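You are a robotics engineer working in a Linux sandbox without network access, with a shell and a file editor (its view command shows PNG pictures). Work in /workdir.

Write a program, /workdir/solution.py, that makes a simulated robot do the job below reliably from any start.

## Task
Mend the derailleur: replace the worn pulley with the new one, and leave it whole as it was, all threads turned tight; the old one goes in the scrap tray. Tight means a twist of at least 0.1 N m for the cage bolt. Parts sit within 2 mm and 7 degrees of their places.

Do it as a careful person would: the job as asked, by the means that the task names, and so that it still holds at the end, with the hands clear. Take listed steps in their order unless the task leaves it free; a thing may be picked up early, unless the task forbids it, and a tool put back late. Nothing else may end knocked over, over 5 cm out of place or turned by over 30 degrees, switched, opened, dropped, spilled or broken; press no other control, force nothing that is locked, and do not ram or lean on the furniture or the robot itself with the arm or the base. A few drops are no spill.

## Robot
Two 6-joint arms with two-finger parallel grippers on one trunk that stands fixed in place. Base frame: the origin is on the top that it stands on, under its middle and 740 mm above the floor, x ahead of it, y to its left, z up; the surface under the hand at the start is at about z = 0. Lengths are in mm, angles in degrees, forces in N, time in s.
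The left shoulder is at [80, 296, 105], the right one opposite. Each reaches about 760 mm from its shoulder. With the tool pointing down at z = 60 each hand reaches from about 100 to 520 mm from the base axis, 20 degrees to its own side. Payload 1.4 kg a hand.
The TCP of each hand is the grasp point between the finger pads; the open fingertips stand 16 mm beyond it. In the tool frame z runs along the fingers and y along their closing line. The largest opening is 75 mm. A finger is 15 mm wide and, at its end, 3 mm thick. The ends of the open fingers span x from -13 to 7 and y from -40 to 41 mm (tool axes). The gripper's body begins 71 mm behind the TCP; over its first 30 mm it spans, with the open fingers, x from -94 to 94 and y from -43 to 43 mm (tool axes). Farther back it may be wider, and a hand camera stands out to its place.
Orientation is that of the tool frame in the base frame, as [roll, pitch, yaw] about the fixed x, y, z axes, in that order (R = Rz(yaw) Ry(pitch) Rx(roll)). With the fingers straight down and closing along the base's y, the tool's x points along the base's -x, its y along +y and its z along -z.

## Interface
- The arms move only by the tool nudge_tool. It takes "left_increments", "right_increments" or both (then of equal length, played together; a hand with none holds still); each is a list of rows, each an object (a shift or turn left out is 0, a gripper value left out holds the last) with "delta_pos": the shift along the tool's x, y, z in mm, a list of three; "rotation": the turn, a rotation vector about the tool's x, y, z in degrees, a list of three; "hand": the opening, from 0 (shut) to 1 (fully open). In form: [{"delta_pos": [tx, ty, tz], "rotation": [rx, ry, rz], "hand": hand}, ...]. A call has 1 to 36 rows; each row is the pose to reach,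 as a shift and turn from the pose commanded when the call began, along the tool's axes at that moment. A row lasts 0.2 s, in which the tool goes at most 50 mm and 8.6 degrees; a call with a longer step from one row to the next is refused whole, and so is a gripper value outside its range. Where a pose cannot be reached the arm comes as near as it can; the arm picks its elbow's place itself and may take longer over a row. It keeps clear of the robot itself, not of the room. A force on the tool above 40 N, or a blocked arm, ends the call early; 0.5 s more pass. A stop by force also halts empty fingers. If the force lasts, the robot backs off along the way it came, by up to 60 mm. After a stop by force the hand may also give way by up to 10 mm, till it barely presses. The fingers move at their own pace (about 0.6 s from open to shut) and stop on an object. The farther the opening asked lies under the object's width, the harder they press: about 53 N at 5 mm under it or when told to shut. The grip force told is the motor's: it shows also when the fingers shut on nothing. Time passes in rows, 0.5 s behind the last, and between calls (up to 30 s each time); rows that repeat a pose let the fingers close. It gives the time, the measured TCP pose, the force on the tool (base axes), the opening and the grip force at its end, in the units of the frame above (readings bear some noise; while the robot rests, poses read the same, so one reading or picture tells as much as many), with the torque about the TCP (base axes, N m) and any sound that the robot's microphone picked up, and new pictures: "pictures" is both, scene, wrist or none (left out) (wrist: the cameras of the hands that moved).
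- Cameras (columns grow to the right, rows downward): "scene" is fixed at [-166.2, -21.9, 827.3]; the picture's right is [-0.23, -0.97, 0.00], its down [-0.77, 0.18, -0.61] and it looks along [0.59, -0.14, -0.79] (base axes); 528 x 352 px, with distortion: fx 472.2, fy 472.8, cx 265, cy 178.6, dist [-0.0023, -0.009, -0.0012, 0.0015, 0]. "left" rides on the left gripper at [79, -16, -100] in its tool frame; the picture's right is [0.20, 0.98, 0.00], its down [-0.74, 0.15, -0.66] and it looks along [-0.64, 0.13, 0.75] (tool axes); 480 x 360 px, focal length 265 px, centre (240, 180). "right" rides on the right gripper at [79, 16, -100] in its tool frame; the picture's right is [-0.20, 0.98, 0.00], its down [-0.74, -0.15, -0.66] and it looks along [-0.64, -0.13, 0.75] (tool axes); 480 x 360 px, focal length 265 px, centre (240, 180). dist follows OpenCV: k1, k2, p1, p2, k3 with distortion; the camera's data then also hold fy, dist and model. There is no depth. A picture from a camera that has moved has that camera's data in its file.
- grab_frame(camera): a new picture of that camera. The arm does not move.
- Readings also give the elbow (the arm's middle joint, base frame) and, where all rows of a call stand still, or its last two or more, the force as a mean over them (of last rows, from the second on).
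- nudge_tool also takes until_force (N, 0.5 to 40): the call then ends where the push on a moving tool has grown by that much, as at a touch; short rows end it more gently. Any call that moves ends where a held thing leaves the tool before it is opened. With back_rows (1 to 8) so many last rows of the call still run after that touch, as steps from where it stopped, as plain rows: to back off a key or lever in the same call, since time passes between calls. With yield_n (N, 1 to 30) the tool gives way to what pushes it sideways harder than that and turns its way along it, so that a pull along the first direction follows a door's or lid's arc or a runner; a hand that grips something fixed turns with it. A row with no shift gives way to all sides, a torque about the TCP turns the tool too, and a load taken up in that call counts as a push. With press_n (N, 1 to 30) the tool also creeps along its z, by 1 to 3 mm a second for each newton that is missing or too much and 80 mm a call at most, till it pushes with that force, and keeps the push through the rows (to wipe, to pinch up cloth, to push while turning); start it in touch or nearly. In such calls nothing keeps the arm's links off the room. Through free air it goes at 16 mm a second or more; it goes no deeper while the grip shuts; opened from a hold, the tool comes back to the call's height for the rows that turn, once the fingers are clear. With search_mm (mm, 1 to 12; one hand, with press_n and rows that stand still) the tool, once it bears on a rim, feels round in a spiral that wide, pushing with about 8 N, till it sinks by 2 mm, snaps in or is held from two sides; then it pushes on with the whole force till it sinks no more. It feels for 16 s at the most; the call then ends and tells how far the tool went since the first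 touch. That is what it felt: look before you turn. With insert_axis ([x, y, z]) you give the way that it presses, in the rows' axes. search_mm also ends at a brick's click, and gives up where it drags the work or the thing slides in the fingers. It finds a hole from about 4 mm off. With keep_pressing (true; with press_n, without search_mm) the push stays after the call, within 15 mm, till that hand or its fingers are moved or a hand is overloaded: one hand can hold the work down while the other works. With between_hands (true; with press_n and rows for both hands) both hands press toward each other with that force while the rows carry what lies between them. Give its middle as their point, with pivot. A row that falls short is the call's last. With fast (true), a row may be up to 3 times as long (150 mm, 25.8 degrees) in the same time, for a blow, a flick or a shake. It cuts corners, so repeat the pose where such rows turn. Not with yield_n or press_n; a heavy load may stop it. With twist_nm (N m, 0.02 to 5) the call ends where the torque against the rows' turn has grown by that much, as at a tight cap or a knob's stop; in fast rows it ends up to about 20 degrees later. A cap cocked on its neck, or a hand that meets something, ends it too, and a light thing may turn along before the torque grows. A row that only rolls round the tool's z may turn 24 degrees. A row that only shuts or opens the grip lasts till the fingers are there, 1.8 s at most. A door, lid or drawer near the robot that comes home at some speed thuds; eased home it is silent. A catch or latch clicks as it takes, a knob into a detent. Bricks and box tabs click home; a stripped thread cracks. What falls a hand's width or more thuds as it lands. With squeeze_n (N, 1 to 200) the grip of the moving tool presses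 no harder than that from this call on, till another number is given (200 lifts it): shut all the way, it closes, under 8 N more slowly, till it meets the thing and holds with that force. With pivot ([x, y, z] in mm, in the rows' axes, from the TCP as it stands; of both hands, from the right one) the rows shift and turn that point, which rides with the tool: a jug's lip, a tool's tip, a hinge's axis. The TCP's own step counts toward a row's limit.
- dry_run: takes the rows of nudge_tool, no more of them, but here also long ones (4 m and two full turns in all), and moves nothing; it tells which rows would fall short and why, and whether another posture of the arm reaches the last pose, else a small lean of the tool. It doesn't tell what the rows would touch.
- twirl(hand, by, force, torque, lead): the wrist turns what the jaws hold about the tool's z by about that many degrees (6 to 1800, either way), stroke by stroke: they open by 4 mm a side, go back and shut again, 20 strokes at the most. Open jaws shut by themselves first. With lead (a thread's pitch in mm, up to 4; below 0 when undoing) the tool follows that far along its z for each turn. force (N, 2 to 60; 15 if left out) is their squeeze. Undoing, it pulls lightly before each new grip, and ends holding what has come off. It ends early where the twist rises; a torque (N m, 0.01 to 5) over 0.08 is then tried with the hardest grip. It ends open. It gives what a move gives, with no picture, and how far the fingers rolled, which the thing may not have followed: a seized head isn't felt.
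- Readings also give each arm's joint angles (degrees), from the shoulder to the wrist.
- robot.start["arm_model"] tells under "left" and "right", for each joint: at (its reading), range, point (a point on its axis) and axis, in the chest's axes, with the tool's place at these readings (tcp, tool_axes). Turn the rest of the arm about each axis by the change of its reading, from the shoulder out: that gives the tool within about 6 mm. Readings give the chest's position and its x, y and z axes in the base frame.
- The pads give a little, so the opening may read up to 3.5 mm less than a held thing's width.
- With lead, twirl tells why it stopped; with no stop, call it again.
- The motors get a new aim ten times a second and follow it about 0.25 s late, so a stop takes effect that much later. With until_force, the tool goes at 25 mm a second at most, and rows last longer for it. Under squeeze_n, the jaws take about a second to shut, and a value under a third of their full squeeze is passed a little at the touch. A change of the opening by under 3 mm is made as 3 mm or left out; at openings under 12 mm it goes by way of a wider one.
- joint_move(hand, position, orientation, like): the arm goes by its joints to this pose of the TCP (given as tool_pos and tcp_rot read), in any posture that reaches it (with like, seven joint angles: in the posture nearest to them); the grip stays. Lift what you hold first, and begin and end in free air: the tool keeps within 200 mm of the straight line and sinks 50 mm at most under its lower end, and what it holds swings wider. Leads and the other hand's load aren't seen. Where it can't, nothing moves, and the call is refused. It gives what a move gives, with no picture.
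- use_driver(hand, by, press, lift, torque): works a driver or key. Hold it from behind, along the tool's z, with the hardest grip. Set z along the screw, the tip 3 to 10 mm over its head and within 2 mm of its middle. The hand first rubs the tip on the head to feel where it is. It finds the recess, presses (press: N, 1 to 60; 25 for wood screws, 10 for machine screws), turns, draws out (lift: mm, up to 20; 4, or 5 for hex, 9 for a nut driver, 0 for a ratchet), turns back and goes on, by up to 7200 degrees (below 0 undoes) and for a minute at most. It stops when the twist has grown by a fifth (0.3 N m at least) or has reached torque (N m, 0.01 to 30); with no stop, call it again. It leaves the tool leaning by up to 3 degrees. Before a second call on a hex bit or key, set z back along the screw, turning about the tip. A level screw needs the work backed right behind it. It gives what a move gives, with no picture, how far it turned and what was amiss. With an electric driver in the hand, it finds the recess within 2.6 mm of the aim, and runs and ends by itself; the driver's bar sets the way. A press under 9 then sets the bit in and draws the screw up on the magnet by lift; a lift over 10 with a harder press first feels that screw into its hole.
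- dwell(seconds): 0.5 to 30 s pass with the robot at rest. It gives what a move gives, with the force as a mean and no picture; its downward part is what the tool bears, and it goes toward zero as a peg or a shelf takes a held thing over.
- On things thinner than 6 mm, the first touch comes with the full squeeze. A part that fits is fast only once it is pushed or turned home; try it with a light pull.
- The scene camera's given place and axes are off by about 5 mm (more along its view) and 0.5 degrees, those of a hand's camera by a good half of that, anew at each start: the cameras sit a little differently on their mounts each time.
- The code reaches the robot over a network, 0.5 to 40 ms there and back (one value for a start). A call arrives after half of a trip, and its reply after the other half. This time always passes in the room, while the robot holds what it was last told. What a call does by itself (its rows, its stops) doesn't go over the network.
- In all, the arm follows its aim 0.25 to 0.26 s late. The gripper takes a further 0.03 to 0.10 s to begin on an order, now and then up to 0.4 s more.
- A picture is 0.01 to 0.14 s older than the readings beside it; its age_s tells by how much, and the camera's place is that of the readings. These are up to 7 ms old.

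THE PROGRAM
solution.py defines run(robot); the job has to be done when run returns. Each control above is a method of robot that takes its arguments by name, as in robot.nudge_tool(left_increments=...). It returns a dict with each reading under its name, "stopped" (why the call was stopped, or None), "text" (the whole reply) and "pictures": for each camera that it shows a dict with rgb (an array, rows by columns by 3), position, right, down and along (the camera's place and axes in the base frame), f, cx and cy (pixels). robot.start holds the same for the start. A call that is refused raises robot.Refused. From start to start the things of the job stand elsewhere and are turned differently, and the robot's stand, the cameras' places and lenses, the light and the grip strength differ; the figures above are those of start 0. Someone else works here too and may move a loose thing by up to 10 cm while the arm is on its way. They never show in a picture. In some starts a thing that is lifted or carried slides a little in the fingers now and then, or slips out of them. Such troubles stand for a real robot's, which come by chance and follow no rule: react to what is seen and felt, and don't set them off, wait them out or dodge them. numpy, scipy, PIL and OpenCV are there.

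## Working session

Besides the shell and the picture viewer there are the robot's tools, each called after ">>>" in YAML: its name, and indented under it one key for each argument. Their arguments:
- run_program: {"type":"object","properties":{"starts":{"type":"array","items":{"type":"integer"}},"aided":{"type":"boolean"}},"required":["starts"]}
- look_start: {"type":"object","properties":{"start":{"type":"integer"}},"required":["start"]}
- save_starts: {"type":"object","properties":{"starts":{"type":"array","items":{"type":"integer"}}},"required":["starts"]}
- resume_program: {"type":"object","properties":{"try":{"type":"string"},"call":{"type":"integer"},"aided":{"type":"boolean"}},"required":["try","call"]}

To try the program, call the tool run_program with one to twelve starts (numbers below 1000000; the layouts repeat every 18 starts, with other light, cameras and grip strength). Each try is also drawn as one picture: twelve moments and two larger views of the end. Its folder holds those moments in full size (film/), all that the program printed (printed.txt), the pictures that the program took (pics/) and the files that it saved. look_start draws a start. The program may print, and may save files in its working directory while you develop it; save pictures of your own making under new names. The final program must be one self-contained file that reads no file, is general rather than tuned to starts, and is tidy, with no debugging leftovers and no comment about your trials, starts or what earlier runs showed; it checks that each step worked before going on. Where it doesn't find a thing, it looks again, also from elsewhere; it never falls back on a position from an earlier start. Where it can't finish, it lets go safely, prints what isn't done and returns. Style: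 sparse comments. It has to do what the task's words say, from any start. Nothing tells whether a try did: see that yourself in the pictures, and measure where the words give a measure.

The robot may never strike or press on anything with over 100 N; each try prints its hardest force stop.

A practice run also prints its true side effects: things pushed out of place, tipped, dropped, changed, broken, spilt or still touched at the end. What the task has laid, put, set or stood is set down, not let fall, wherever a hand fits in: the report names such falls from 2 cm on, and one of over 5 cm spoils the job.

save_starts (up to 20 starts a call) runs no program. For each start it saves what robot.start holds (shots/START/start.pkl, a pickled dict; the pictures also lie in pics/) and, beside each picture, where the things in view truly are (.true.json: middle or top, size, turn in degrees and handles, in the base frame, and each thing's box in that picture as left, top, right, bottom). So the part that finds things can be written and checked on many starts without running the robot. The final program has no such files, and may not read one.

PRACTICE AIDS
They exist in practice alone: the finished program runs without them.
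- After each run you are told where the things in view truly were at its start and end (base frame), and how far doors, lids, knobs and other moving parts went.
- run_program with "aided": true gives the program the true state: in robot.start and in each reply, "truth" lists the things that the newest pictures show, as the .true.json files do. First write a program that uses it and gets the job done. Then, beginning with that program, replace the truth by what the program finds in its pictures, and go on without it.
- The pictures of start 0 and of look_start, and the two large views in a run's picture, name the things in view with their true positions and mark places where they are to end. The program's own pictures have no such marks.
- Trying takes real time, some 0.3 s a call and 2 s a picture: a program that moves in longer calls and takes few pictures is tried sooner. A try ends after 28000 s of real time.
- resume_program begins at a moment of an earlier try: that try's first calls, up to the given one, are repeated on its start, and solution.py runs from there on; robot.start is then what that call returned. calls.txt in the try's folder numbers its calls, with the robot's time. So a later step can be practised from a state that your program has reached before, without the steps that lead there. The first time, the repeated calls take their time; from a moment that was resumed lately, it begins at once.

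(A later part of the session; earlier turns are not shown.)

```bash
cd /workdir; cat src/b_vision.py; cat src/c_arm.py
```

```text
# ---------------------------------------------------------------- fitting outlines to pictures

class Picture:
    def __init__(self, data, width=OPEN):
        self.rgb = np.asarray(data['rgb'])
        self.image = cv2.GaussianBlur(self.rgb.astype(np.float32), (0, 0), 0.7)
        self.f, self.centre = float(data['f']), np.array([data['cx'], data['cy']], float)
        self.width = width
        self.blocked = np.zeros(self.rgb.shape[:2], np.uint8)
        self.camera = None

    def pixels(self, points):
        """Of points in the camera's frame."""
        return self.centre + self.f * points[..., :2] / np.maximum(points[..., 2:], 1.0)

    def project(self, points):
        return self.pixels(self.camera.inverse()(points))

    def on_plane(self, pixel, z):
        ray = self.camera.R @ np.r_[(np.asarray(pixel) - self.centre) / self.f, 1]
        return self.camera.p + ray * (z - self.camera.p[2]) / min(ray[2], -1e-3)

    def colours(self, pixels, order=cv2.INTER_CUBIC):
        at = (pixels - 0.5).astype(np.float32)
        return cv2.remap(self.image, at[..., 0], at[..., 1], order, borderMode=cv2.BORDER_REPLICATE)

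    def free(self, pixels):
        size = np.array(self.blocked.shape[::-1])
        at = np.clip(pixels, 0, size - 1).astype(int)
        return ((pixels > 3) & (pixels < size - 3)).all(-1) & (self.blocked[at[..., 1], at[..., 0]] == 0)

    def block(self, points, margin=3):
        """Masks the hull of points in the camera's frame."""
        hull = cv2.convexHull(np.round(self.pixels(points)).astype(np.int32))
        cv2.fillConvexPoly(self.blocked, hull, 1)
        cv2.polylines(self.blocked, [hull], True, 1, 2 * margin)

    def block_fingers(self, mount):
        body = np.vstack([FINGER, [[6, 26, -70], [-55, 0, -60], [6, 0, -62]]]) + [0, self.width / 2, -TIP]
        for side in (-1, 1):
            for piece in ([0, 1, 2, 3, 4, 8], [0, 4, 5, 6, 7, 8]):
                self.block(mount.inverse()(body[piece] * [1, side, 1]))
        self.blocked[int(self.centre[1] + 0.39 * self.f):] = 1

    def outline(self, edges, view, cover=()):
        """Pixels, outward normals and visibility of edges whose frame lies at view in the camera's."""
        pixels = self.pixels(view(edges.points))
        along = self.pixels(view(edges.points + 0.1 * edges.tangents)) - pixels
        along /= np.linalg.norm(along, axis=1, keepdims=True) + 1e-12
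        eye = view.inverse().p
        sight = eye - edges.points
        facing = (edges.tangents[:, 1] * sight[:, 0] - edges.tangents[:, 0] * sight[:, 1]) / sight[:, 2]
        seen = self.free(pixels) & ~covered(edges.points, eye, cover) & (~edges.walled | (facing < 0.08))
        return pixels, along[:, ::-1] * [-1, 1], seen

    def find_steps(self, pixels, normals, step, reach):
        """Offsets along the normals to the best colour steps, and their strengths."""
        s = np.arange(-reach - 1, reach + 1.01, 0.5)
        line = pixels[:, None] + s[None, :, None] * normals[:, None]
        across = (normals[:, ::-1] * [1, -1])[:, None]
        profile = np.einsum('nsc,nc->ns', sum(self.colours(line + k * across) for k in (-0.7, 0, 0.7)) / 3, step)
        slope = profile[:, :-2] - profile[:, 2:]
        left, middle, right, s = slope[:, :-2], slope[:, 1:-1], slope[:, 2:], s[2:-2]
        score = np.where((middle >= left) & (middle >= right), middle * np.exp(-0.6 * (s / reach) ** 2), 0)
        best = np.arange(len(pixels)), score.argmax(1)
        bend = np.minimum(left[best] - 2 * middle[best] + right[best], -1e-6)
        offset = s[best[1]] + np.clip(0.25 * (left[best] - right[best]) / bend, -0.5, 0.5)
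        return offset, np.where(score[best] > 0, middle[best], 0)

    def match(self, pixels, normals, step, shifts):
        """How well an outline agrees with the picture at each of the shifts, from -1 to 1."""
        at = pixels[None] + shifts[:, None]
        change = self.colours(at - 1.3 * normals, cv2.INTER_LINEAR) - self.colours(at + 1.3 * normals, cv2.INTER_LINEAR)
        return (np.tanh(np.einsum('knc,nc->kn', change, step) / 35) * self.free(at)).mean(1)


def pixel_grid(reach, pitch=1.0):
    s = np.arange(-reach, reach + 0.01, pitch)
    return np.stack(np.meshgrid(s, s), -1).reshape(-1, 2)


class Fit:
    """Least squares for parameters x, from the prior x = 0 with the given covariance.
    layout(x) lists (picture, edges, view, cover) for all that is to be matched."""
    NOISE = 0.3

    def __init__(self, layout, covariance, search=0, reaches=(3, 2, 1.5, 1.5)):
        self.layout = layout
        self.prior = np.linalg.inv(covariance)
        self.x = np.zeros(len(covariance))
        self.information = np.zeros_like(self.prior)
        self.names, self.good = np.zeros(0, object), np.zeros(0, bool)
        shift = self.best_shift(search) if search else 0.0
        for reach in reaches:
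            self.improve(reach, shift)
            shift = 0.0
        self.covariance = np.linalg.inv(self.prior + self.information)

    def best_shift(self, search):
        shifts = pixel_grid(search, 1.0 if search < 10 else 1.5)
        total = -0.02 * (shifts ** 2).sum(1) / search ** 2
        for picture, edges, view, cover in self.layout(self.x):
            pixels, normals, seen = picture.outline(edges, view, cover)
            if seen.any():
                total = total + seen.sum() / 100 * picture.match(pixels[seen], normals[seen], edges.step[seen], shifts)
        return shifts[total.argmax()]

    def pixels(self, x):
        return np.vstack([picture.pixels(view(edges.points)) for picture, edges, view, _ in self.layout(x)])

    def improve(self, reach, shift):
        rows = []
        for picture, edges, view, cover in self.layout(self.x):
            pixels, normals, seen = picture.outline(edges, view, cover)
            pixels = pixels + shift
            offset, strength = picture.find_steps(pixels, normals, edges.step, reach)
            rows.append((pixels + offset[:, None] * normals, normals, seen & picture.free(pixels), strength,
                         np.sign(edges.step.sum(1).round(2)), edges.name))
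        found, normals, seen, strength, glare, names = (np.concatenate(column) for column in zip(*rows))
        now = self.pixels(self.x)
        slopes = np.stack([((self.pixels(self.x + 0.01 * d) - now) * normals).sum(1) / 0.01
                           for d in np.eye(len(self.x))] + [glare], 1)
        gap = ((found - now) * normals).sum(1)
        # The last unknown is how far bright things spread over dark ones.
        prior = np.pad(self.prior, (0, 1))
        prior[-1, -1] = 1 / 0.2 ** 2
        trust = seen * np.clip((strength - 5) / 8, 0, 1)
        noise = max(self.NOISE, reach / 5)
        weight = trust / noise ** 2
        for _ in range(5):
            normal = slopes.T @ (slopes * weight[:, None])
            step = np.linalg.solve(normal + prior, slopes.T @ (weight * gap) - prior @ np.r_[self.x, 0])
            miss = gap - slopes @ step
            weight = trust / noise ** 2 / (1 + (miss / (1.5 * noise)) ** 2) ** 2
        self.x = self.x + step[:-1]
        self.information = normal[:-1, :-1] - np.outer(normal[:-1, -1], normal[-1, :-1]) / (normal + prior)[-1, -1]
        self.names, self.good = names[seen], ((trust > 0.3) & (abs(miss) < 0.6))[seen]

    def count(self, *names):
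        return int(self.good[np.isin(self.names, names)].sum() if names else self.good.sum())

    def share(self, *names):
        return self.count(*names) / max(1, np.isin(self.names, names).sum() if names else len(self.good))


def spread(*sigmas):
    return np.diag(np.square(np.hstack(sigmas), dtype=float))


def find_mount(pictures):
    """The camera's pose in the fingertips' frame, from the outlines of the fingers."""
    nominal = Pose(CAMERA_POS - [0, 0, TIP], CAMERA_ROT)
    fingers = [finger_edges(picture.width).placed(Pose([0, 0, -TIP])) for picture in pictures]
    start = nominal
    for search, reaches in ((16, (5, 4, 3)), (0, (3, 2, 1.5, 1.5))):
        fit = Fit(lambda x: [(picture, edges, start.plus(x).inverse(), ()) for picture, edges in zip(pictures, fingers)],
                  spread([4] * 3, [0.2] * 3), search, reaches)
        start = Pose(start.plus(fit.x).p, nominal.R) if search else start.plus(fit.x)
    return start, fit.share()


# ---------------------------------------------------------------- the arm

class Chain:
    JOINTS = [0, 1, 3, 4, 5, 6]

    def __init__(self, start):
        model, chest = start['arm_model']['right'], np.array(start['chest position'])
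        self.at, self.limits, points, axes = (np.array(model[key], float)[self.JOINTS]
                                              for key in ('at', 'range', 'point', 'axis'))
        self.points, self.axes = points + chest, axes / np.linalg.norm(axes, axis=1, keepdims=True)
        tool = Rotation.from_matrix(np.array(model['tool_axes']).T).as_matrix()
        self.tip = Pose(model['tcp'] + chest, tool) @ Pose([0, 0, TIP])
        self.foot = self.points[0] * [1, 1, 0]

    def forward(self, q):
        """The fingertips' pose and its slopes by the joint angles."""
        link, joints = Pose(), []
        for point, axis, angle in zip(self.points, self.axes, q - self.at):
            joints.append((link(point), link.R @ axis))
            R = cv2.Rodrigues(axis * np.radians(angle))[0]
            link = link @ Pose(point - R @ point, R)
        tip = link @ self.tip
        points, axes = (np.array(column) for column in zip(*joints))
        return tip, np.hstack([np.radians(np.cross(axes, tip.p - points)), axes]).T

    def solve(self, goal):
        """Joint angles for a pose, and by how many degrees they keep clear of their ends."""
        base = heading(goal.p - self.foot)
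        q = np.array([base, 25, 80, 65, 90, wrap(base - heading(-goal.R[:, 0]))])
        for _ in range(25):
            tip, slopes = self.forward(q)
            miss = goal.minus(tip)
            if abs(miss).max() < 0.05:
                ends = np.minimum(q - self.limits[:, 0], self.limits[:, 1] - q)
                return q, min(ends.min(), q[2] - 20)
            step = np.linalg.solve(slopes.T @ slopes + 1e-3 * np.eye(6), slopes.T @ miss)
            q = q + step / max(1, abs(step).max() / 15)
        return q, -90.0


class Arm:
    """The right arm. Poses are those of the fingertips' middle; what the motors read is corrected by
    offsets that are learnt from pictures of the derailleur."""
    SLACK = np.array([0.13, 0.06, 0.06, 0.08, 0.1, 0.12])
    SOFT = 0.4
    FRICTION = np.array([0.12, 0.27, 0.27, 0.11, 0.17, 0.17])

    def __init__(self, robot):
        self.robot, self.reply = robot, robot.start
        self.chain = Chain(robot.start)
        self.mount = Pose(CAMERA_POS - [0, 0, TIP], CAMERA_ROT)
        self.offsets = np.zeros(18)
        self.doubt = spread([0.5, 0.7, 0.7, 1.2, 1.2, 1.5], [4, 4, 4], [1, 1, 2.5], [1.2] * 3, [0.7] * 3)
        self.slack = np.zeros(6)
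        self.aim = self.reading

    @property
    def reading(self):
        R = Rotation.from_euler('xyz', self.reply['right_tcp_rot'], degrees=True).as_matrix()
        return Pose(self.reply['right_tool_pos'], R) @ Pose([0, 0, TIP])

    @property
    def joints(self):
        return np.array(self.reply['right_joint angles'])[Chain.JOINTS]

    @property
    def width(self):
        return float(self.reply['right_width'])

    @property
    def force(self):
        return np.array(self.reply['right_contact_force'])

    @property
    def pose(self):
        return self.reading.plus(self.sensitivity(self.joints) @ self.offsets + self.slack)

    def sensitivity(self, q):
        tip, slopes = self.chain.forward(q)
        lever = np.radians(np.cross(np.eye(3), tip.p - self.chain.foot - [300, 0, 80])).T
        none = np.zeros((3, 3))
        return np.hstack([slopes, np.block([[np.eye(3), lever, tip.R, none], [none, np.eye(3), none, tip.R]])])

    def slack_spread(self):
        slopes = self.chain.forward(self.joints)[1] * self.SLACK
        return slopes @ slopes.T + spread([0.12] * 3, [0.05] * 3)

    def uncertainty(self):
        A = self.sensitivity(self.joints)
        return A @ self.doubt @ A.T + self.slack_spread()

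    def learn(self, pose, covariance):
        A = self.sensitivity(self.joints)
        gain = self.doubt @ A.T @ np.linalg.inv(A @ self.doubt @ A.T + self.slack_spread() + covariance)
        self.offsets = self.offsets + gain @ (pose.minus(self.reading) - A @ self.offsets)
        self.doubt = self.doubt - gain @ A @ self.doubt + 1e-4 * np.eye(18)

    def believe(self, pose):
        self.slack = pose.minus(self.reading) - self.sensitivity(self.joints) @ self.offsets

    def as_read(self, goal):
        return goal.plus(-self.sensitivity(self.chain.solve(goal)[0]) @ self.offsets - self.slack)

    def room(self, goal):
        return self.chain.solve(self.as_read(goal))[1]

    def picture(self):
        picture = Picture(self.robot.grab_frame(camera='right')['pictures']['right'], self.width)
        picture.camera = self.pose @ self.mount
        picture.block_fingers(self.mount)
        return picture

    def play(self, aims, widths=None, touching=False, **options):
        """Sends commanded poses, one a row, and keeps track of where the command ends."""
        back = Pose([0, 0, -TIP])
        origin, rows = (self.aim @ back).inverse(), []
        for aim, width in zip(aims, np.broadcast_to(widths, len(aims))):
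            step = origin @ aim @ back
            rows.append({'delta_pos': step.p.tolist(), 'rotation': turn_vector(step.R).tolist()})
            if width is not None:
                rows[-1]['hand'] = float(np.clip(width / OPEN, 0, 1))
        self.reply = self.robot.nudge_tool(right_increments=rows, **options)
        if self.cut_short:
            way = [pose for a, b in zip([self.aim] + aims, aims) for pose in line(a, b, 8)]
            aims = [min(way, key=lambda pose: np.linalg.norm(pose.minus(self.reading)))]
        self.aim = aims[-1]
        if not touching:
            self.lag = np.clip(self.lag, -1.3 * self.FRICTION, 1.3 * self.FRICTION)

    @property
    def cut_short(self):
        return bool(self.reply['stopped']) or 'out of reach' in self.reply['text']

    @property
    def lag(self):
        """How far each joint trails its command."""
        return np.linalg.solve(self.chain.forward(self.joints)[1], self.aim.minus(self.reading))

    @lag.setter
    def lag(self, lag):
        self.aim = self.reading.plus(self.chain.forward(self.joints)[1] @ lag)

    def go(self, aim, width=None, pace=25.0, hold=0, **options):
        way = aim.minus(self.aim)
        n = int(max(np.linalg.norm(way[:3]) / pace, np.linalg.norm(way[3:]) / 7.5) + 1)
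        self.play(line(self.aim, aim, min(n, 36 - hold)) + [aim] * hold, width, **options)

    def shift(self, by, width=None, **options):
        self.go(self.aim.shifted(by), width, **options)

    def move(self, goal, width=None, touching=False, **options):
        """A straight move that leads each joint by its friction."""
        if np.abs(goal.minus(self.pose)).max() > 12:
            self.slack = np.zeros(6)
        aim = self.as_read(goal)
        slopes = self.chain.forward(self.chain.solve(aim)[0])[1]
        travel = np.linalg.solve(slopes, aim.minus(self.reading))
        share = np.clip(abs(travel) / self.SOFT, 0, 1)
        lead = share * self.FRICTION * np.sign(travel) + (1 - share) * np.clip(self.lag, -self.FRICTION, self.FRICTION)
        self.go(aim.plus(slopes @ lead), width, touching=touching, **options)
        if not touching and not self.cut_short:
            self.lag += np.where(abs(travel) > 0.6, 0.6, 0) * (lead - self.lag)

    def settle(self, goal, within=0.5, tries=6):
        for _ in range(tries):
            miss = goal.minus(self.pose)
            if np.linalg.norm(miss[:3] * [1, 1, 0.7]) < within and np.linalg.norm(miss[3:]) < 0.8:
                return True
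            self.move(goal)
        return False

    def fingers(self, width, **options):
        self.play([self.aim] * 3, width, touching=True, **options)

    def roll(self, angle, rise=0.0, **options):
        """Turns about the fingers' axis, anticlockwise as seen from above."""
        start, n = self.pose, int(abs(angle) / 20) + 1
        zero, aims = self.as_read(start).p, []
        for share in np.arange(1, n + 1) / n:
            turned = Pose(R=spin(-angle * share))
            shift = self.as_read((start @ turned).raised(rise * share)).p - zero
            aims.append((self.aim @ turned).shifted(shift))
        self.play(aims + aims[-1:], **options)

    def rub(self, goal, reach, press):
        """Slides to and fro through a pose, first toward it and then other ways, bearing down by press mm."""
        aim, first = self.as_read(goal).raised(-press), heading(goal.p - self.pose.p)
        self.play([aim.shifted(spin(first + 60 * (k // 12)) @ [reach * np.sin((k + 1) * np.pi / 6), 0, 0])
                   for k in range(36)], touching=True)
```

```bash
cd /workdir; cat src/x_base.py; cat src/x11.py; cat runs/015_start1/printed.txt | tail -60; cat dev.py
```

```text
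import pickle
np.set_printoptions(suppress=True, precision=2, linewidth=200)
KEEP = ('stopped', 'text', 'pictures', 'truth', 'arm_model')
class Exp:
    def __init__(self, robot, state=None):
        self.robot = robot; self.log = []; self.load = None
        if state:
            s = pickle.load(open(state, 'rb'))
            robot.start['arm_model'] = s['model']
        self.arm = Arm(robot)
        self.model = robot.start['arm_model']
        self.present = dict(plate=True, worn=True, bolt0=True, bolt1=True)
        if state:
            self.D = Pose(*s['D']); self.arm.mount = Pose(*s['mount']); self.arm.offsets = s['offsets']; self.arm.doubt = s['doubt']
    def save(self, name='state.pkl'):
        a = self.arm
        pickle.dump(dict(model=self.model, D=(self.D.p, self.D.R), mount=(a.mount.p, a.mount.R), offsets=a.offsets, doubt=a.doubt), open(name, 'wb'))
        pickle.dump(self.log, open('log.pkl', 'wb'))
    def scene(self):
        e = STAND + GUIDE.placed(Pose([0, 0, PULLEY_Z], spin(180))); cover = list(STAND_COVER)
        if self.present['worn']: e = e + WORN.placed(Pose([SPAN, 0, PULLEY_Z], spin(180))); cover.append((64, (SPAN, 0), (SPAN, 0), 25))
        if not self.present['worn'] and not self.present.get('new'): e = e + INNER
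        if self.present['plate']: e = e + PLATE.placed(PLATE_SEAT); cover += moved_cover(PLATE_COVER, PLATE_SEAT)
        for i in (0, 1):
            if self.present[f'bolt{i}']: e = e + FLANGE.placed(Pose([i * SPAN, 0, PLATE_Z])); cover.append((HEAD_Z, (i * SPAN, 0), (i * SPAN, 0), 4.3))
        return e, cover
    def look(self, search=4, learn=True, tag=''):
        a = self.arm; pic = a.picture(); e, cover = self.scene()
        self.pic = pic; keep = pic.blocked.copy()
        if self.load is not None: pic.block(a.mount.inverse()(self.load))
        a.slack = np.zeros(6); prior = a.pose
        fit = Fit(lambda x: [(pic, e, (prior.plus(x) @ a.mount).inverse() @ self.D, cover)], a.uncertainty() * (4 if learn else 16), search, (5, 4, 3, 2, 1.5, 1.5) if search > 8 else (3, 2, 1.5, 1.5))
        pose = prior.plus(fit.x)
        if learn and fit.count() > 50: a.learn(pose, fit.covariance * 4)
        a.believe(pose); pic.blocked = keep; pic.camera = pose @ a.mount
        c = self.D.inverse() @ pose @ a.mount
        self.log.append(dict(tag=tag, rgb=pic.rgb, cam=(c.p, c.R), mount=(a.mount.p, a.mount.R), width=a.width, reply={k: v for k, v in a.reply.items() if k not in KEEP}))
        print(f'  look {len(self.log) - 1} {tag}: n {fit.count()} share {fit.share():.2f} corr', fit.x, 'sd', np.sqrt(np.diag(fit.covariance))[:3], 'at', self.where())
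    def where(self):
        p = self.D.inverse() @ self.arm.pose; yaw = heading(-p.R[:, 0])
        return np.r_[p.p, turn_vector(p.R @ down(yaw).T)[:2], yaw]
    def at(self, x, y, z, yaw): return self.D @ Pose([x, y, z], down(yaw))
    def say(self, tag):
        r = self.arm.reply
        extra = [l for l in r['text'].split('\n') if not l.strip().startswith(("left_", "right_", "chest", "time_s", "right joints", "stopped", "left joints"))]
        print(f"{r['time_s']:.1f} {tag}:", self.where(), 'F', r['right_contact_force'], 'M', r['right_wrist_torque'], 'w', r['right_width'], r['right_finger_force'], (r['stopped'] or '')[:70], extra or '')
    def truth(self, *names):
        r = self.robot.grab_frame(camera='right')
        for t in r['truth']:
            if 'centre' in t and any(n in t['name'] for n in names): print('   truth', t['name'], self.D.inverse()(t['centre']), t['yaw'], t['tilt'], t['foot_top_z'])
    def begin(self):
        a = self.arm
        T = {t['name']: np.array(t['centre']) for t in self.robot.start['truth'] if 'centre' in t}
        self.D = Pose(T['guide pulley'] * [1, 1, 0], spin(-45))
        pics = [Picture(self.robot.start['pictures']['right'], a.width)]
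        a.move(self.at(60, 0, 118, 45), 20)
        a.fingers(20)
        pics.append(Picture(self.robot.grab_frame(camera='right')['pictures']['right'], a.width))
        a.mount, share = find_mount(pics)
        print('mount', a.mount.p, share)
        self.look(18)
        for x, y, yaw in ((30, -20, 0), (20, -10, 90), (60, -10, 130), (72, 0, 45)):
            a.move(self.at(x, y, 105, yaw)); self.look(6)
    def servo(self, goal, n=2):
        for _ in range(n):
            self.arm.move(goal); self.arm.settle(goal); self.look()
    def yaws(self, x, z=80):
        ok = [y for y in range(-150, 220, 5) if self.arm.room(self.at(x, 0, z, y)) > 8]
        runs = np.split(ok, np.nonzero(np.diff(ok) > 5)[0] + 1); r = max(runs, key=len)
        return r[0], r[-1]
    def bolt_height(self, i):
        a = self.arm; e = self.log[-1]; pic = Picture(dict(rgb=e['rgb'], f=265.2, cx=240, cy=180), a.width); pic.block_fingers(a.mount)
        cam = Pose(*e['cam']); best = None
        for h in (0, 2, 4, 6, 8):
            fit = Fit(lambda x: [(pic, FLANGE, cam.inverse() @ Pose(np.array([i * SPAN, 0, PLATE_Z + h]) + x), ())], spread(0.1, 0.1, 2), 0, (2, 1.5, 1.5))
            if best is None or fit.count() > best[0]: best = fit.count(), fit.x + [0, 0, h]
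        print('   bolt', i, best); return best[1][2]

    def part(self, edges, guess, sig, spins=True, search=6):
        pic = self.pic; best = None
        for s in (np.arange(6) * TOOTH / 6 if spins else [0]):
            g = guess @ Pose(R=spin(s))
            fit = Fit(lambda x: [(pic, edges, pic.camera.inverse() @ g.plus(x), ())], spread(*sig), search)
            if best is None or fit.count() > best[0].count(): best = fit, g.plus(fit.x)
        fit, pose = best; d = self.D.inverse() @ pose
        print('   part', fit.count(), round(fit.share(), 2), d.p, 'axis', np.degrees(d.R[:2, 2]), 'yaw', round(heading(d.R[:, 0]), 1), 'sd', np.sqrt(np.diag(fit.covariance)))
        return pose

def run(robot):
    X = Exp(robot, '/workdir/runs/014_start1/end.pkl'); a = X.arm
    X.present['bolt1'] = X.present['bolt0'] = X.present['plate'] = X.present['worn'] = False; X.present['new'] = True
    X.look(tag='plate'); P = X.part(PLATE, X.D @ Pose([-41.5, -75, 3]), ([2] * 3, [1, 1, 2]), False)
    g = Pose([*P.p[:2], 5], down(heading(P.R[:, 0])))
    a.move(g.raised(12)); a.settle(g.raised(12)); a.move(g, pace=4); a.settle(g, 0.4); X.say('down')
    a.fingers(0, squeeze_n=40); X.say('grip'); X.truth('plate', 'bolt')
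    held = a.pose.inverse() @ Pose([*P.p[:2], 3], spin(heading(P.R[:, 0])))
    a.shift([0, 0, 20], pace=2, touching=True); X.truth('plate', 'bolt')
    X.load = held(PLATE.points)
    a.move(X.at(-41, -75, 105, 0), pace=12); a.move(X.at(36, 0, 105, 0), pace=12)
    for off in ((0, 0), (1, 0), (0, 1), (-1, -1), (0, 0)):
        X.look(tag='held'); P = X.part(PLATE, a.pose @ held, ([1] * 3, [0.5, 1.5, 0.5]), False, 3); held = a.pose.inverse() @ P; print('held', held.p)
        goal = X.D @ PLATE_SEAT @ held.inverse()
        g = goal.shifted(X.D.R @ [*off, 0])
        X.servo(g.raised(11), 1); a.settle(g.raised(11), 0.4); X.truth('plate', 'bolt')
        a.move(g.raised(4.5), pace=1.5); a.settle(g.raised(4.5), 0.4)
        print('     off', off, 'plate at', (X.D.inverse() @ a.pose @ held).p, a.force); X.truth('plate', 'bolt')
        a.move(g.raised(-3), pace=1, touching=True)
        print('     down', (X.D.inverse() @ a.pose @ held).p, a.force); X.look(tag='down'); X.truth('plate', 'bolt')
        for k in range(3):
            h = (a.pose.p - goal.p)[2]
            if h < 1: break
            a.rub(goal.raised(h), 3, 2.5)
            print('     rubbed', (X.D.inverse() @ a.pose @ held).p, a.force); X.truth('plate', 'bolt')
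        a.fingers(14); X.truth('plate', 'bolt')
        X.load = None; X.present['plate'] = True
        a.shift([0, 0, 20]); a.move(X.at(36, 0, 100, 90)); X.look(tag='side'); X.bolt_height(0); X.bolt_height(1); X.truth('plate', 'bolt')
        X.save('on%d.pkl' % len(X.log))
        a.move(X.at(36, 0, 100, 0)); g = X.at(36, 0, 78, 0); X.servo(g.raised(12), 1); a.move(g); a.settle(g)
        a.fingers(0, squeeze_n=40); held = a.pose.inverse() @ X.D @ PLATE_SEAT
        a.shift([0, 0, 25], pace=2, touching=True); X.load = held(PLATE.points); X.present['plate'] = False
    X.save('end.pkl')
     down [35.47  0.47 76.39] [ 1.2 -0.8  4.6]
  look 13 down: n 45 share 0.71 corr [ 0.14 -0.01  0.12  0.04  0.04  0.02] sd [0.06 0.08 0.23] at [35.94  0.32 79.    0.67 -0.6  -0.37]
   truth cage plate [34.65  0.71 81.  ] -45.0 1 [73.0, 89.0]
   truth cage bolt [-0.71  0.71 79.  ] 61.0 0 [73.0, 86.0]
   truth cage plate [34.65  0.71 80.  ] -45.0 0 [73.0, 87.0]
   truth cage bolt [-0.71  0.71 79.  ] 61.0 0 [73.0, 86.0]
   truth cage bolt [71.42  0.71 79.  ] 65.0 0 [73.0, 86.0]
  look 14 side: n 68 share 0.69 corr [-0.17 -0.68  0.27 -0.22 -0.03 -0.12] sd [0.08 0.08 0.16] at [ 36.37  -0.56 101.21   0.08  -0.22  89.79]
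   bolt 0 (24, array([0.03, 0.02, 4.74]))
   bolt 1 (22, array([ 0.14, -0.1 ,  5.09]))
   truth cage plate [34.65  0.71 80.  ] -45.0 0 [73.0, 87.0]
   truth cage bolt [-0.71  0.71 79.  ] 61.0 0 [73.0, 86.0]
   truth cage bolt [71.42  0.71 79.  ] 65.0 0 [73.0, 86.0]
  look 15 : n 62 share 0.58 corr [-0.13  0.53  0.36  0.01  0.07  0.1 ] sd [0.04 0.08 0.2 ] at [35.98  0.47 90.27 -0.05 -0.07  0.2 ]
  look 16 held: n 40 share 0.68 corr [ 0.43  0.27 -0.13 -0.06 -0.1   0.01] sd [0.08 0.11 0.27] at [ 35.97   0.42 102.11  -0.17   0.28   0.22]
   part 20 0.83 [ 35.53   0.5  101.  ] axis [0.65 0.64] yaw 0.4 sd [0.14 0.19 0.66 0.48 0.98 0.26]
held [0.44 0.08 1.11]
  look 17 : n 43 share 0.69 corr [ 0.12  0.19  0.09 -0.1  -0.03 -0.01] sd [0.06 0.09 0.26] at [35.75 -0.69 88.42  0.52 -0.63 -0.29]
   truth cage plate [33.94  0.   91.  ] -45.0 1 [84.0, 99.0]
   truth cage bolt [-1.41  0.   86.  ] 61.0 1 [79.0, 92.0]
     off (-1, -1) plate at [34.88 -1.07 80.31] [ 0.2  0.5 -0.6]
   truth cage plate [34.65 -0.71 84.  ] -45.0 1 [77.0, 92.0]
   truth cage bolt [-0.71  0.71 79.  ] 63.0 0 [73.0, 86.0]
     down [35.71 -0.37 76.6 ] [1.8 0.2 3. ]
  look 18 down: n 46 share 0.73 corr [-0.1   0.43  0.12 -0.03  0.05  0.02] sd [0.06 0.08 0.22] at [35.81 -0.45 77.75  0.52 -0.42 -0.17]
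   truth cage plate [35.36  0.   81.  ] -45.0 1 [73.0, 89.0]
   truth cage bolt [-0.71  0.71 79.  ] 63.0 0 [73.0, 86.0]
   truth cage plate [35.36  0.   80.  ] -45.0 1 [73.0, 87.0]
   truth cage bolt [-0.71  0.71 79.  ] 63.0 0 [73.0, 86.0]
   truth cage bolt [71.42  0.71 79.  ] 66.0 0 [73.0, 86.0]
  look 19 side: n 74 share 0.76 corr [ 0.27 -0.38  0.52 -0.19 -0.14 -0.06] sd [0.09 0.08 0.16] at [ 36.13  -0.76 100.99  -0.23  -0.08  90.05]
   bolt 0 (20, array([0.01, 0.02, 5.08]))
   bolt 1 (21, array([ 0.01, -0.  ,  5.72]))
   truth cage plate [35.36  0.   80.  ] -45.0 0 [73.0, 87.0]
   truth cage bolt [-0.71  0.71 79.  ] 63.0 0 [73.0, 86.0]
   truth cage bolt [71.42  0.71 79.  ] 66.0 0 [73.0, 86.0]
  look 20 : n 64 share 0.61 corr [ 0.07  0.09  0.22 -0.12 -0.02 -0.05] sd [0.05 0.08 0.2 ] at [36.19  0.39 90.51 -0.08 -0.12 -0.04]
  look 21 held: n 41 share 0.69 corr [ 0.25 -0.25 -0.14 -0.08 -0.02 -0.01] sd [0.08 0.11 0.27] at [ 35.27  -0.84 101.38  -0.25  -0.    -0.01]
   part 22 0.92 [ 34.74  -0.77 100.03] axis [0.43 0.49] yaw 0.4 sd [0.14 0.19 0.64 0.48 0.96 0.26]
held [0.53 0.08 1.35]
  look 22 : n 43 share 0.70 corr [ 0.36 -0.06 -0.15  0.03  0.08 -0.06] sd [0.06 0.09 0.26] at [36.39  0.05 88.15  0.13 -0.37 -0.56]
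   truth cage plate [35.36  0.   91.  ] -45.0 1 [84.0, 99.0]
   truth cage bolt [ 0.    1.41 86.  ] 62.0 1 [79.0, 92.0]
     off (0, 0) plate at [36.04 -0.24 80.9 ] [-0.1  0.7 -0.5]
   truth cage plate [35.36  0.   85.  ] -45.0 1 [77.0, 93.0]
   truth cage bolt [-0.71  0.71 79.  ] 62.0 0 [73.0, 86.0]
     down [35.33  0.46 76.19] [ 1.6 -0.2  4. ]
  look 23 down: n 47 share 0.75 corr [ 0.15 -0.49  0.07 -0.   -0.07 -0.09] sd [0.06 0.08 0.21] at [36.   -0.08 77.76  0.5  -0.62 -0.39]
   truth cage plate [34.65  0.71 81.  ] -45.0 1 [73.0, 89.0]
   truth cage bolt [-0.71  0.71 79.  ] 62.0 0 [73.0, 86.0]
   truth cage plate [34.65  0.71 80.  ] -45.0 0 [73.0, 87.0]
   truth cage bolt [-0.71  0.71 79.  ] 62.0 0 [73.0, 86.0]
   truth cage bolt [71.42  0.71 79.  ] 65.0 0 [73.0, 86.0]
  look 24 side: n 72 share 0.73 corr [ 0.04 -0.47  0.53 -0.12 -0.07 -0.05] sd [0.08 0.07 0.16] at [ 36.91   0.09 100.     0.05  -0.43  89.95]
   bolt 0 (22, array([-0.01,  0.01,  4.94]))
   bolt 1 (22, array([ 0.03, -0.02,  5.59]))
   truth cage plate [34.65  0.71 80.  ] -45.0 0 [73.0, 87.0]
   truth cage bolt [-0.71  0.71 79.  ] 62.0 0 [73.0, 86.0]
   truth cage bolt [71.42  0.71 79.  ] 65.0 0 [73.0, 86.0]
  look 25 : n 61 share 0.64 corr [ 0.24  0.88  0.22 -0.11 -0.03  0.11] sd [0.04 0.08 0.21] at [36.39  0.71 89.77 -0.07 -0.03  0.01]
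import pickle, numpy as np, cv2
from scipy.spatial.transform import Rotation as Rot
np.set_printoptions(suppress=True, precision=2, linewidth=200)
def load(d): return pickle.load(open(f'/workdir/runs/{d}/log.pkl','rb'))
def campose(c):
    R=np.stack([c['right'],c['down'],c['along']],1); u,s,v=np.linalg.svd(R)
    return np.array(c['position'],float), u@v
def proj(P,p,R,f=265.2,cx=240.,cy=180.):
    q=(np.atleast_2d(P)-p)@R
    return np.stack([cx+f*q[:,0]/q[:,2],cy+f*q[:,1]/q[:,2]],1)
def tile(ims,cols,out):
    H=max(i.shape[0] for i in ims);W=max(i.shape[1] for i in ims)
    cols=min(cols,len(ims))
    M=np.zeros(((len(ims)+cols-1)//cols*H,cols*W,3),np.uint8)
    for k,im in enumerate(ims): M[k//cols*H:k//cols*H+im.shape[0],k%cols*W:k%cols*W+im.shape[1]]=im if im.ndim==3 else im[...,None]
    cv2.imwrite(out,M[...,::-1])
def grid(im,box,s):
    x0,y0,x1,y1=box
    o=cv2.resize(im[y0:y1,x0:x1],None,fx=s,fy=s,interpolation=cv2.INTER_CUBIC).copy()
    st=20 if s<5 else 10
    for x in range((x0+st-1)//st*st,x1,st):
        X=int((x-x0+.5)*s); cv2.line(o,(X,0),(X,8),(255,255,0)); cv2.putText(o,str(x),(X-10,20),0,.35,(255,255,0))
        for y in range((y0+st-1)//st*st,y1,st): cv2.circle(o,(X,int((y-y0+.5)*s)),1,(255,255,0),-1)
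    for y in range((y0+st-1)//st*st,y1,st):
        Y=int((y-y0+.5)*s); cv2.putText(o,str(y),(2,Y+3),0,.35,(255,255,0))
    return o
def ortho(im,p,R,z,box,s,f=265.2):
    x0,y0,x1,y1=box
    xs=np.arange(x0,x1,1/s);ys=np.arange(y1,y0,-1/s)
    X,Y=np.meshgrid(xs,ys);P=np.stack([X,Y,np.full_like(X,z)],-1).reshape(-1,3)
    u=proj(P,p,R,f).reshape(*X.shape,2).astype(np.float32)
    return cv2.remap(im,u[...,0]-.5,u[...,1]-.5,cv2.INTER_CUBIC)
def ogrid(o,box,s,st=10):
    o=o.copy();x0,y0,x1,y1=box
    for x in range(-(-x0//st)*st,x1,st):
        cv2.putText(o,str(x),(int((x-x0)*s)-8,12),0,.35,(255,255,0))
        for y in range(-(-y0//st)*st,y1,st): cv2.circle(o,(int((x-x0)*s),int((y1-y)*s)),1,(255,0,255),-1)
    for y in range(-(-y0//st)*st,y1,st): cv2.putText(o,str(y),(0,int((y1-y)*s)+3),0,.35,(255,255,0))
    return o
RD=Rot.from_euler('z',-45,degrees=True).as_matrix()
def show(run,idx,pt=(72,0,78),half=(70,50),s=4,cols=4,out='/workdir/tmp/m.png',name='log.pkl',gamma=.75):
    L=pickle.load(open(f'/workdir/runs/{run}/{name}','rb'));ims=[]
    for i in (idx if idx is not None else range(len(L))):
        e=L[i]; c=proj(np.array(pt,float),*e['cam'])[0].astype(int) if pt is not None else np.array([232,150])
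        c=np.clip(c,half,[480-half[0],360-half[1]])
        im=(255*(e['rgb'][c[1]-half[1]:c[1]+half[1],c[0]-half[0]:c[0]+half[0]]/255.)**gamma).astype(np.uint8)
        im=cv2.resize(im,None,fx=s,fy=s,interpolation=cv2.INTER_CUBIC);cv2.putText(im,f"{i} {e.get('tag','')}",(3,14),0,.5,(255,255,0));ims.append(im)
    tile(ims,cols,out)
```

```bash
cd /workdir; cat src/x5.py src/x6.py src/x7.py src/x8.py src/x9.py src/x10.py; tail -130 runs/015_start1/calls.txt | cut -c1-200 | head -130; ls runs/015_start1
```

```text
def run(robot):
    X = Exp(robot, '/workdir/runs/006_start1/end.pkl'); a = X.arm
    X.present['bolt1'] = X.present['bolt0'] = False
    lo, hi = X.yaws(0); print(lo, hi)
    a.move(X.at(72, 0, 105, -55)); a.move(X.at(0, 0, 105, lo)); X.look(6)
    X.servo(X.at(0, 0, 84, lo), 1); h = X.bolt_height(0)
    turned = 0
    for k in range(13):
        g = X.at(0, 0, max(77.3, 75.5 + h), lo)
        a.move(g); a.settle(g, 0.7, 3); X.say('down')
        a.fingers(0, squeeze_n=30); X.say('grip')
        a.roll(hi - lo, 0.8 * (hi - lo) / 360, touching=True); X.say('rolled')
        a.fingers(21); a.shift([0, 0, 3]); X.say('open')
        a.roll(lo - hi); X.say('back')
        h = min(5, h + 0.8 * (hi - lo) / 360)
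        if k % 4 == 0: X.look(); X.bolt_height(0); X.truth('bolt')
    a.move(X.at(0, 0, 105, lo)); a.move(X.at(36, 0, 105, 0), 20); X.look(); X.truth('bolt', 'plate')
    X.save('end.pkl')

def run(robot):
    X = Exp(robot, '/workdir/runs/009_start1/end.pkl'); a = X.arm
    X.present['bolt1'] = X.present['bolt0'] = False
    X.servo(X.at(36, 0, 92, 0), 1)
    g = X.at(36, 0, 78.5, 0); a.move(g, 14); a.settle(g); X.say('down')
    a.fingers(0, squeeze_n=30); X.say('grip'); X.look(tag='grip')
    X.present['plate'] = False
    for dz in (4, 4, 4, 10):
        a.shift([0, 0, dz], pace=2, touching=True); X.say('lift'); X.truth('bolt', 'plate', 'worn', 'guide')
    X.look(tag='lifted')
    for x, y, z, yaw in ((36, -40, 100, 0), (110, -35, 95, 0), (120, 40, 90, 45), (72, 50, 95, 90), (0, 50, 100, 90), (100, -50, 90, -45)):
        a.move(X.at(x, y, z, yaw), pace=12); X.look(tag='posts'); X.truth('bolt', 'plate')
    X.save('held.pkl')
    a.move(X.at(-40, -75, 100, 0), pace=12); X.look(tag='over')
    a.move(X.at(-40, -75, 20, 0), pace=12); X.look(tag='low'); X.truth('bolt', 'plate')
    for z in (12, 8, 5, 2):
        a.move(X.at(-40, -75, z, 0), pace=1.5, touching=True); X.say('lower'); X.truth('bolt', 'plate')
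    X.look(tag='table')
    a.fingers(14); X.say('open'); X.truth('bolt', 'plate')
    a.shift([0, 0, 30], pace=8); X.look(tag='left'); X.truth('bolt', 'plate')
    a.move(X.at(-40, -75, 110, 0)); a.move(X.at(72, 0, 110, 45)); X.look()
    X.save('end.pkl')

def run(robot):
    X = Exp(robot, '/workdir/runs/010_start1/end.pkl'); a = X.arm
    X.present['bolt1'] = X.present['bolt0'] = X.present['plate'] = False
    a.fingers(75)
    for x, y, z, yaw in ((72, 0, 85, 45), (92, 20, 80, 45), (72, 0, 80, -45), (72, -10, 80, 100), (50, 0, 82, 150), (20, 0, 82, 0), (0, 30, 82, 90)):
        a.move(X.at(x, y, z + 10, yaw)); a.move(X.at(x, y, z, yaw)); X.look(tag='bare')
    a.move(X.at(72, 0, 90, 0), 36); X.servo(X.at(72, 0, 82, 0), 1)
    a.move(X.at(72, 0, 64, 0), pace=2, touching=True); X.say('touch'); X.look(tag='touch')
    z = X.where()[2]
    a.move(X.at(72, 0, z + 0.5, 0)); X.say('up')
    a.fingers(0, squeeze_n=30); X.say('grip'); X.look(tag='grip')
    X.present['worn'] = False
    for dz in (4, 4, 4, 4, 10):
        a.shift([0, 0, dz], pace=2, touching=True); X.say('lift'); X.truth('worn')
    X.look(tag='lifted')
    for x, y, z, yaw in ((72, -40, 95, 0), (125, 0, 85, 0), (110, 38, 85, 45), (72, 50, 85, 90), (110, -38, 85, -45)):
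        a.move(X.at(x, y, z, yaw), pace=12); X.look(tag='post'); X.truth('worn')
    a.move(X.at(72, 0, 105, 0)); X.look()
    X.save('end.pkl')

def run(robot):
    import time
    X = Exp(robot, '/workdir/runs/011_start1/end.pkl'); a = X.arm
    X.present['bolt1'] = X.present['bolt0'] = X.present['plate'] = X.present['worn'] = False
    t = time.time()
    a.move(X.at(-100, 0, 110, 90), pace=15); X.look(tag='tray')
    a.move(X.at(-204, 40, 110, 110), pace=15); X.look(tag='tray')
    a.move(X.at(-204, 40, 20, 110), pace=15); X.look(tag='tray')
    a.move(X.at(-204, 40, 7, 110), pace=2, touching=True); X.say('set'); X.truth('worn')
    a.fingers(36); a.shift([0, 0, 40]); X.look(tag='tray'); X.truth('worn')
    a.move(X.at(-204, 40, 130, 110)); X.look(tag='tray')
    a.move(X.at(-170, 90, 150, 80)); X.look(tag='tray')
    print(time.time() - t)
    for x, y, z, yaw in ((69, -42, 110, 45), (100, -60, 100, -45), (100, -20, 100, 45), (90, -42, 95, 0), (50, -42, 95, 150)):
        a.move(X.at(x, y, z, yaw)); X.look(tag='red')
    a.move(X.at(69, -42, 100, 0)); X.look(tag='red')
    X.save('above.pkl')
    for z in (60, 30, 15):
        a.move(X.at(68.6, -41.7, z, 0)); a.settle(X.at(68.6, -41.7, z, 0)); X.look(tag='red')
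    a.move(X.at(68.6, -41.7, 3, 0), pace=2, touching=True); X.say('touch'); X.truth('new')
    a.shift([0, 0, 2.5], touching=True)
    a.fingers(0, squeeze_n=30); X.say('grip'); X.look(tag='grip'); X.truth('new')
    a.shift([0, 0, 20], pace=4, touching=True); X.look(tag='held'); X.truth('new')
    a.move(X.at(68.6, -41.7, 100, 0), pace=12); X.look(tag='held'); X.truth('new')
    a.move(X.at(72, 0, 100, 45), pace=12); X.look(tag='held'); X.truth('new')
    X.save('end.pkl'); print(time.time() - t)

def run(robot):
    X = Exp(robot, '/workdir/runs/012_start1/above.pkl'); a = X.arm
    X.present['bolt1'] = X.present['bolt0'] = X.present['plate'] = X.present['worn'] = False
    a.move(X.at(69, -42, 100, -50)); a.move(X.at(69, -42, 30, -50)); X.look(tag='red')
    P = X.part(NEW, X.D @ Pose([69, -42, 0]), ([3] * 3, [5] * 3))
    g = Pose(P.p + UP * 6.65, X.at(0, 0, 0, -50).R)
    a.settle(g.raised(8)); a.move(g.raised(-2), pace=2, touching=True); X.say('touch')
    a.fingers(0, squeeze_n=40); X.say('grip'); X.truth('new')
    a.shift([0, 0, 22], pace=4, touching=True); X.look(tag='held'); X.truth('new')
    P = X.part(NEW, Pose(a.pose.p - UP * 6.65, P.R), ([2] * 3, [3] * 3), False)
    held = a.pose.inverse() @ P; print('held', held.p)
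    X.load = held(arc([0, 0, 6], 27, 16, RED, '').points)
    a.move(X.at(69, -42, 100, -50), pace=12); a.move(X.at(72, 0, 100, 60), pace=12); X.look(tag='held'); X.truth('new')
    P = X.part(NEW, a.pose @ held, ([1] * 3, [2] * 3), False); held = a.pose.inverse() @ P; print('held', held.p)
    yaw = heading((X.D.inverse() @ P).R[:, 0])
    goal = X.D @ Pose([72, 0, 62], spin(yaw)) @ held.inverse()
    for off in ((0, 0), (0.8, 0), (0, 0.8), (-1.5, 0), (0, -1.5), (2.5, 0), (0, 0)):
        g = goal.shifted(X.D.R @ [*off, 0])
        X.servo(g.raised(17), 1); a.settle(g.raised(17), 0.4)
        for h in (11, 6, -3):
            a.move(g.raised(h), pace=1.5, touching=True)
            print('     off', off, 'h', h, 'pulley at', (X.D.inverse() @ a.pose @ held).p, a.force)
        X.look(tag='in'); P = X.part(NEW, a.pose @ held, ([1] * 3, [2] * 3), False); X.truth('new')
        held = a.pose.inverse() @ P; print('held', held.p); goal = X.D @ Pose([72, 0, 62], spin(yaw)) @ held.inverse()
        if off == (0, 0): X.save('in.pkl')
        a.move(g.raised(19), pace=2, touching=True); X.say('out')
    X.save('end.pkl')

def run(robot):
    X = Exp(robot, '/workdir/runs/013_start1/end.pkl'); a = X.arm
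    X.present['bolt1'] = X.present['bolt0'] = X.present['plate'] = X.present['worn'] = False
    held = Pose([0, 0, 7.2], down(0) @ spin(68))
    X.load = held(arc([0, 0, 6], 27, 16, RED, '').points)
    X.look(tag='held'); X.truth('new')
    P = X.part(NEW, a.pose @ held, ([1] * 3, [2] * 3), True); held = a.pose.inverse() @ P; print('held', held.p)
    yaw = heading((X.D.inverse() @ P).R[:, 0])
    goal = X.D @ Pose([72, 0, 62], spin(yaw)) @ held.inverse()
    for off in ((1.2, 0), (0, 1.2), (-1.5, 0), (0, -1.5), (2.5, 0), (-2, 2), (0, 0)):
        g = goal.shifted(X.D.R @ [*off, 0])
        X.servo(g.raised(17), 1); a.settle(g.raised(17), 0.4)
        a.move(g.raised(8), pace=1.5, touching=True)
        print('     off', off, 'pulley at', (X.D.inverse() @ a.pose @ held).p, a.force)
        for k in range(3):
            h = (a.pose.p - goal.p)[2]
            a.rub(g.raised(h), 2.5, 3)
            print('     rubbed', (X.D.inverse() @ a.pose @ held).p, a.force)
            if (a.pose.p - goal.p)[2] < 9: break
        a.move(g.raised(-3), pace=1.5, touching=True)
        print('     pushed', (X.D.inverse() @ a.pose @ held).p, a.force); X.truth('new')
        if off == (0, 0): break
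        a.move(g.raised(19), pace=2, touching=True); X.say('out')
    a.fingers(34); a.shift([0, 0, 20]); X.load = None; X.present['new'] = True
    X.look(tag='on'); X.part(NEW, X.D @ Pose([72, 0, 62], spin(yaw)), ([1] * 3, [2] * 3), False); X.truth('new')
    a.move(X.at(72, 0, 110, 60)); a.move(X.at(-41, -75, 110, 60)); X.look(tag='plate')
    a.move(X.at(-41, -75, 50, 60)); X.look(tag='plate')
    P = X.part(PLATE, X.D @ Pose([-41.5, -75, 3]), ([3] * 3, [1, 1, 3]), False)
    a.move(X.at(-41, -75, 30, 0), 14); X.look(tag='plate')
    P = X.part(PLATE, P, ([2] * 3, [1, 1, 2]), False); X.truth('plate', 'bolt')
    X.save('end.pkl')
752 1038.7 s nudge_tool
753 1038.7 s grab_frame
754 1039.4 s nudge_tool
755 1042.5 s nudge_tool
756 1042.5 s grab_frame
757 1042.6 s grab_frame
758 1045.7 s nudge_tool
759 1046.4 s nudge_tool
760 1047.1 s nudge_tool
761 1047.9 s nudge_tool
762 1048.6 s nudge_tool
763 1049.3 s nudge_tool
764 1049.3 s grab_frame
765 1050.0 s nudge_tool
766 1050.8 s nudge_tool
767 1052.3 s nudge_tool
768 1055.4 s nudge_tool
769 1055.4 s grab_frame
770 1056.1 s nudge_tool
771 1056.8 s nudge_tool
772 1057.5 s nudge_tool
773 1058.3 s nudge_tool
774 1059.1 s nudge_tool
775 1059.8 s nudge_tool
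776 1060.5 s nudge_tool
777 1060.5 s grab_frame
778 1061.2 s nudge_tool
779 1062.0 s nudge_tool
780 1062.7 s nudge_tool
781 1063.4 s nudge_tool
782 1064.1 s nudge_tool
783 1064.8 s nudge_tool
784 1064.8 s grab_frame
785 1066.5 s nudge_tool
786 1067.2 s nudge_tool
787 1068.0 s nudge_tool
788 1068.7 s nudge_tool
789 1069.4 s nudge_tool
790 1070.1 s nudge_tool
791 1070.8 s nudge_tool
792 1070.8 s grab_frame
793 1073.6 s nudge_tool
794 1073.6 s grab_frame
795 1073.6 s grab_frame
796 1074.9 s nudge_tool
797 1074.9 s grab_frame
798 1075.6 s nudge_tool
799 1078.8 s nudge_tool
800 1078.8 s grab_frame
801 1078.8 s grab_frame
802 1081.9 s nudge_tool
803 1082.7 s nudge_tool
804 1083.4 s nudge_tool
805 1084.1 s nudge_tool
806 1084.8 s nudge_tool
807 1085.5 s nudge_tool
808 1086.2 s nudge_tool
809 1087.0 s nudge_tool
810 1087.0 s grab_frame
811 1087.7 s nudge_tool
812 1088.4 s nudge_tool
813 1089.1 s nudge_tool
814 1089.8 s nudge_tool
815 1091.4 s nudge_tool
816 1094.5 s nudge_tool
817 1094.5 s grab_frame
818 1095.2 s nudge_tool
819 1096.0 s nudge_tool
820 1096.7 s nudge_tool
821 1097.4 s nudge_tool
822 1097.4 s grab_frame
823 1098.1 s nudge_tool
824 1098.1 s grab_frame
825 1099.8 s nudge_tool
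826 1100.6 s nudge_tool
827 1101.3 s nudge_tool
828 1102.0 s nudge_tool
829 1102.7 s nudge_tool
830 1102.7 s grab_frame
831 1105.1 s nudge_tool
832 1105.1 s grab_frame
833 1105.1 s grab_frame
834 1106.4 s nudge_tool
835 1106.4 s grab_frame
836 1107.1 s nudge_tool
837 1110.3 s nudge_tool
838 1110.3 s grab_frame
839 1110.3 s grab_frame
840 1113.4 s nudge_tool
841 1114.2 s nudge_tool
842 1114.9 s nudge_tool
843 1115.6 s nudge_tool
844 1116.3 s nudge_tool
845 1117.0 s nudge_tool
846 1117.0 s grab_frame
847 1117.8 s nudge_tool
848 1118.5 s nudge_tool
849 1119.2 s nudge_tool
850 1120.7 s nudge_tool
851 1123.8 s nudge_tool
852 1123.8 s grab_frame
853 1124.6 s nudge_tool
854 1125.3 s nudge_tool
855 1125.3 s grab_frame
856 1125.3 s grab_frame
857 1126.8 s nudge_tool
858 1126.8 s grab_frame
859 1129.2 s nudge_tool
860 1129.2 s grab_frame
861 1129.2 s grab_frame
862 1130.5 s nudge_tool
863 1130.5 s grab_frame
864 1131.2 s nudge_tool
865 1134.3 s nudge_tool
866 1134.4 s grab_frame
867 1134.4 s grab_frame
868 1137.5 s nudge_tool
869 1138.2 s nudge_tool
870 1139.0 s nudge_tool
871 1139.7 s nudge_tool
872 1140.4 s nudge_tool
873 1141.1 s nudge_tool
874 1141.8 s nudge_tool
875 1142.6 s nudge_tool
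876 1142.6 s grab_frame
877 1143.3 s nudge_tool
878 1144.0 s nudge_tool
879 1144.7 s nudge_tool
880 1146.1 s nudge_tool
881 1149.2 s nudge_tool
calls.txt
end.pkl
film
film.png
log.pkl
on10.pkl
on15.pkl
on20.pkl
on25.pkl
on5.pkl
pics
printed.txt
solution.py
```

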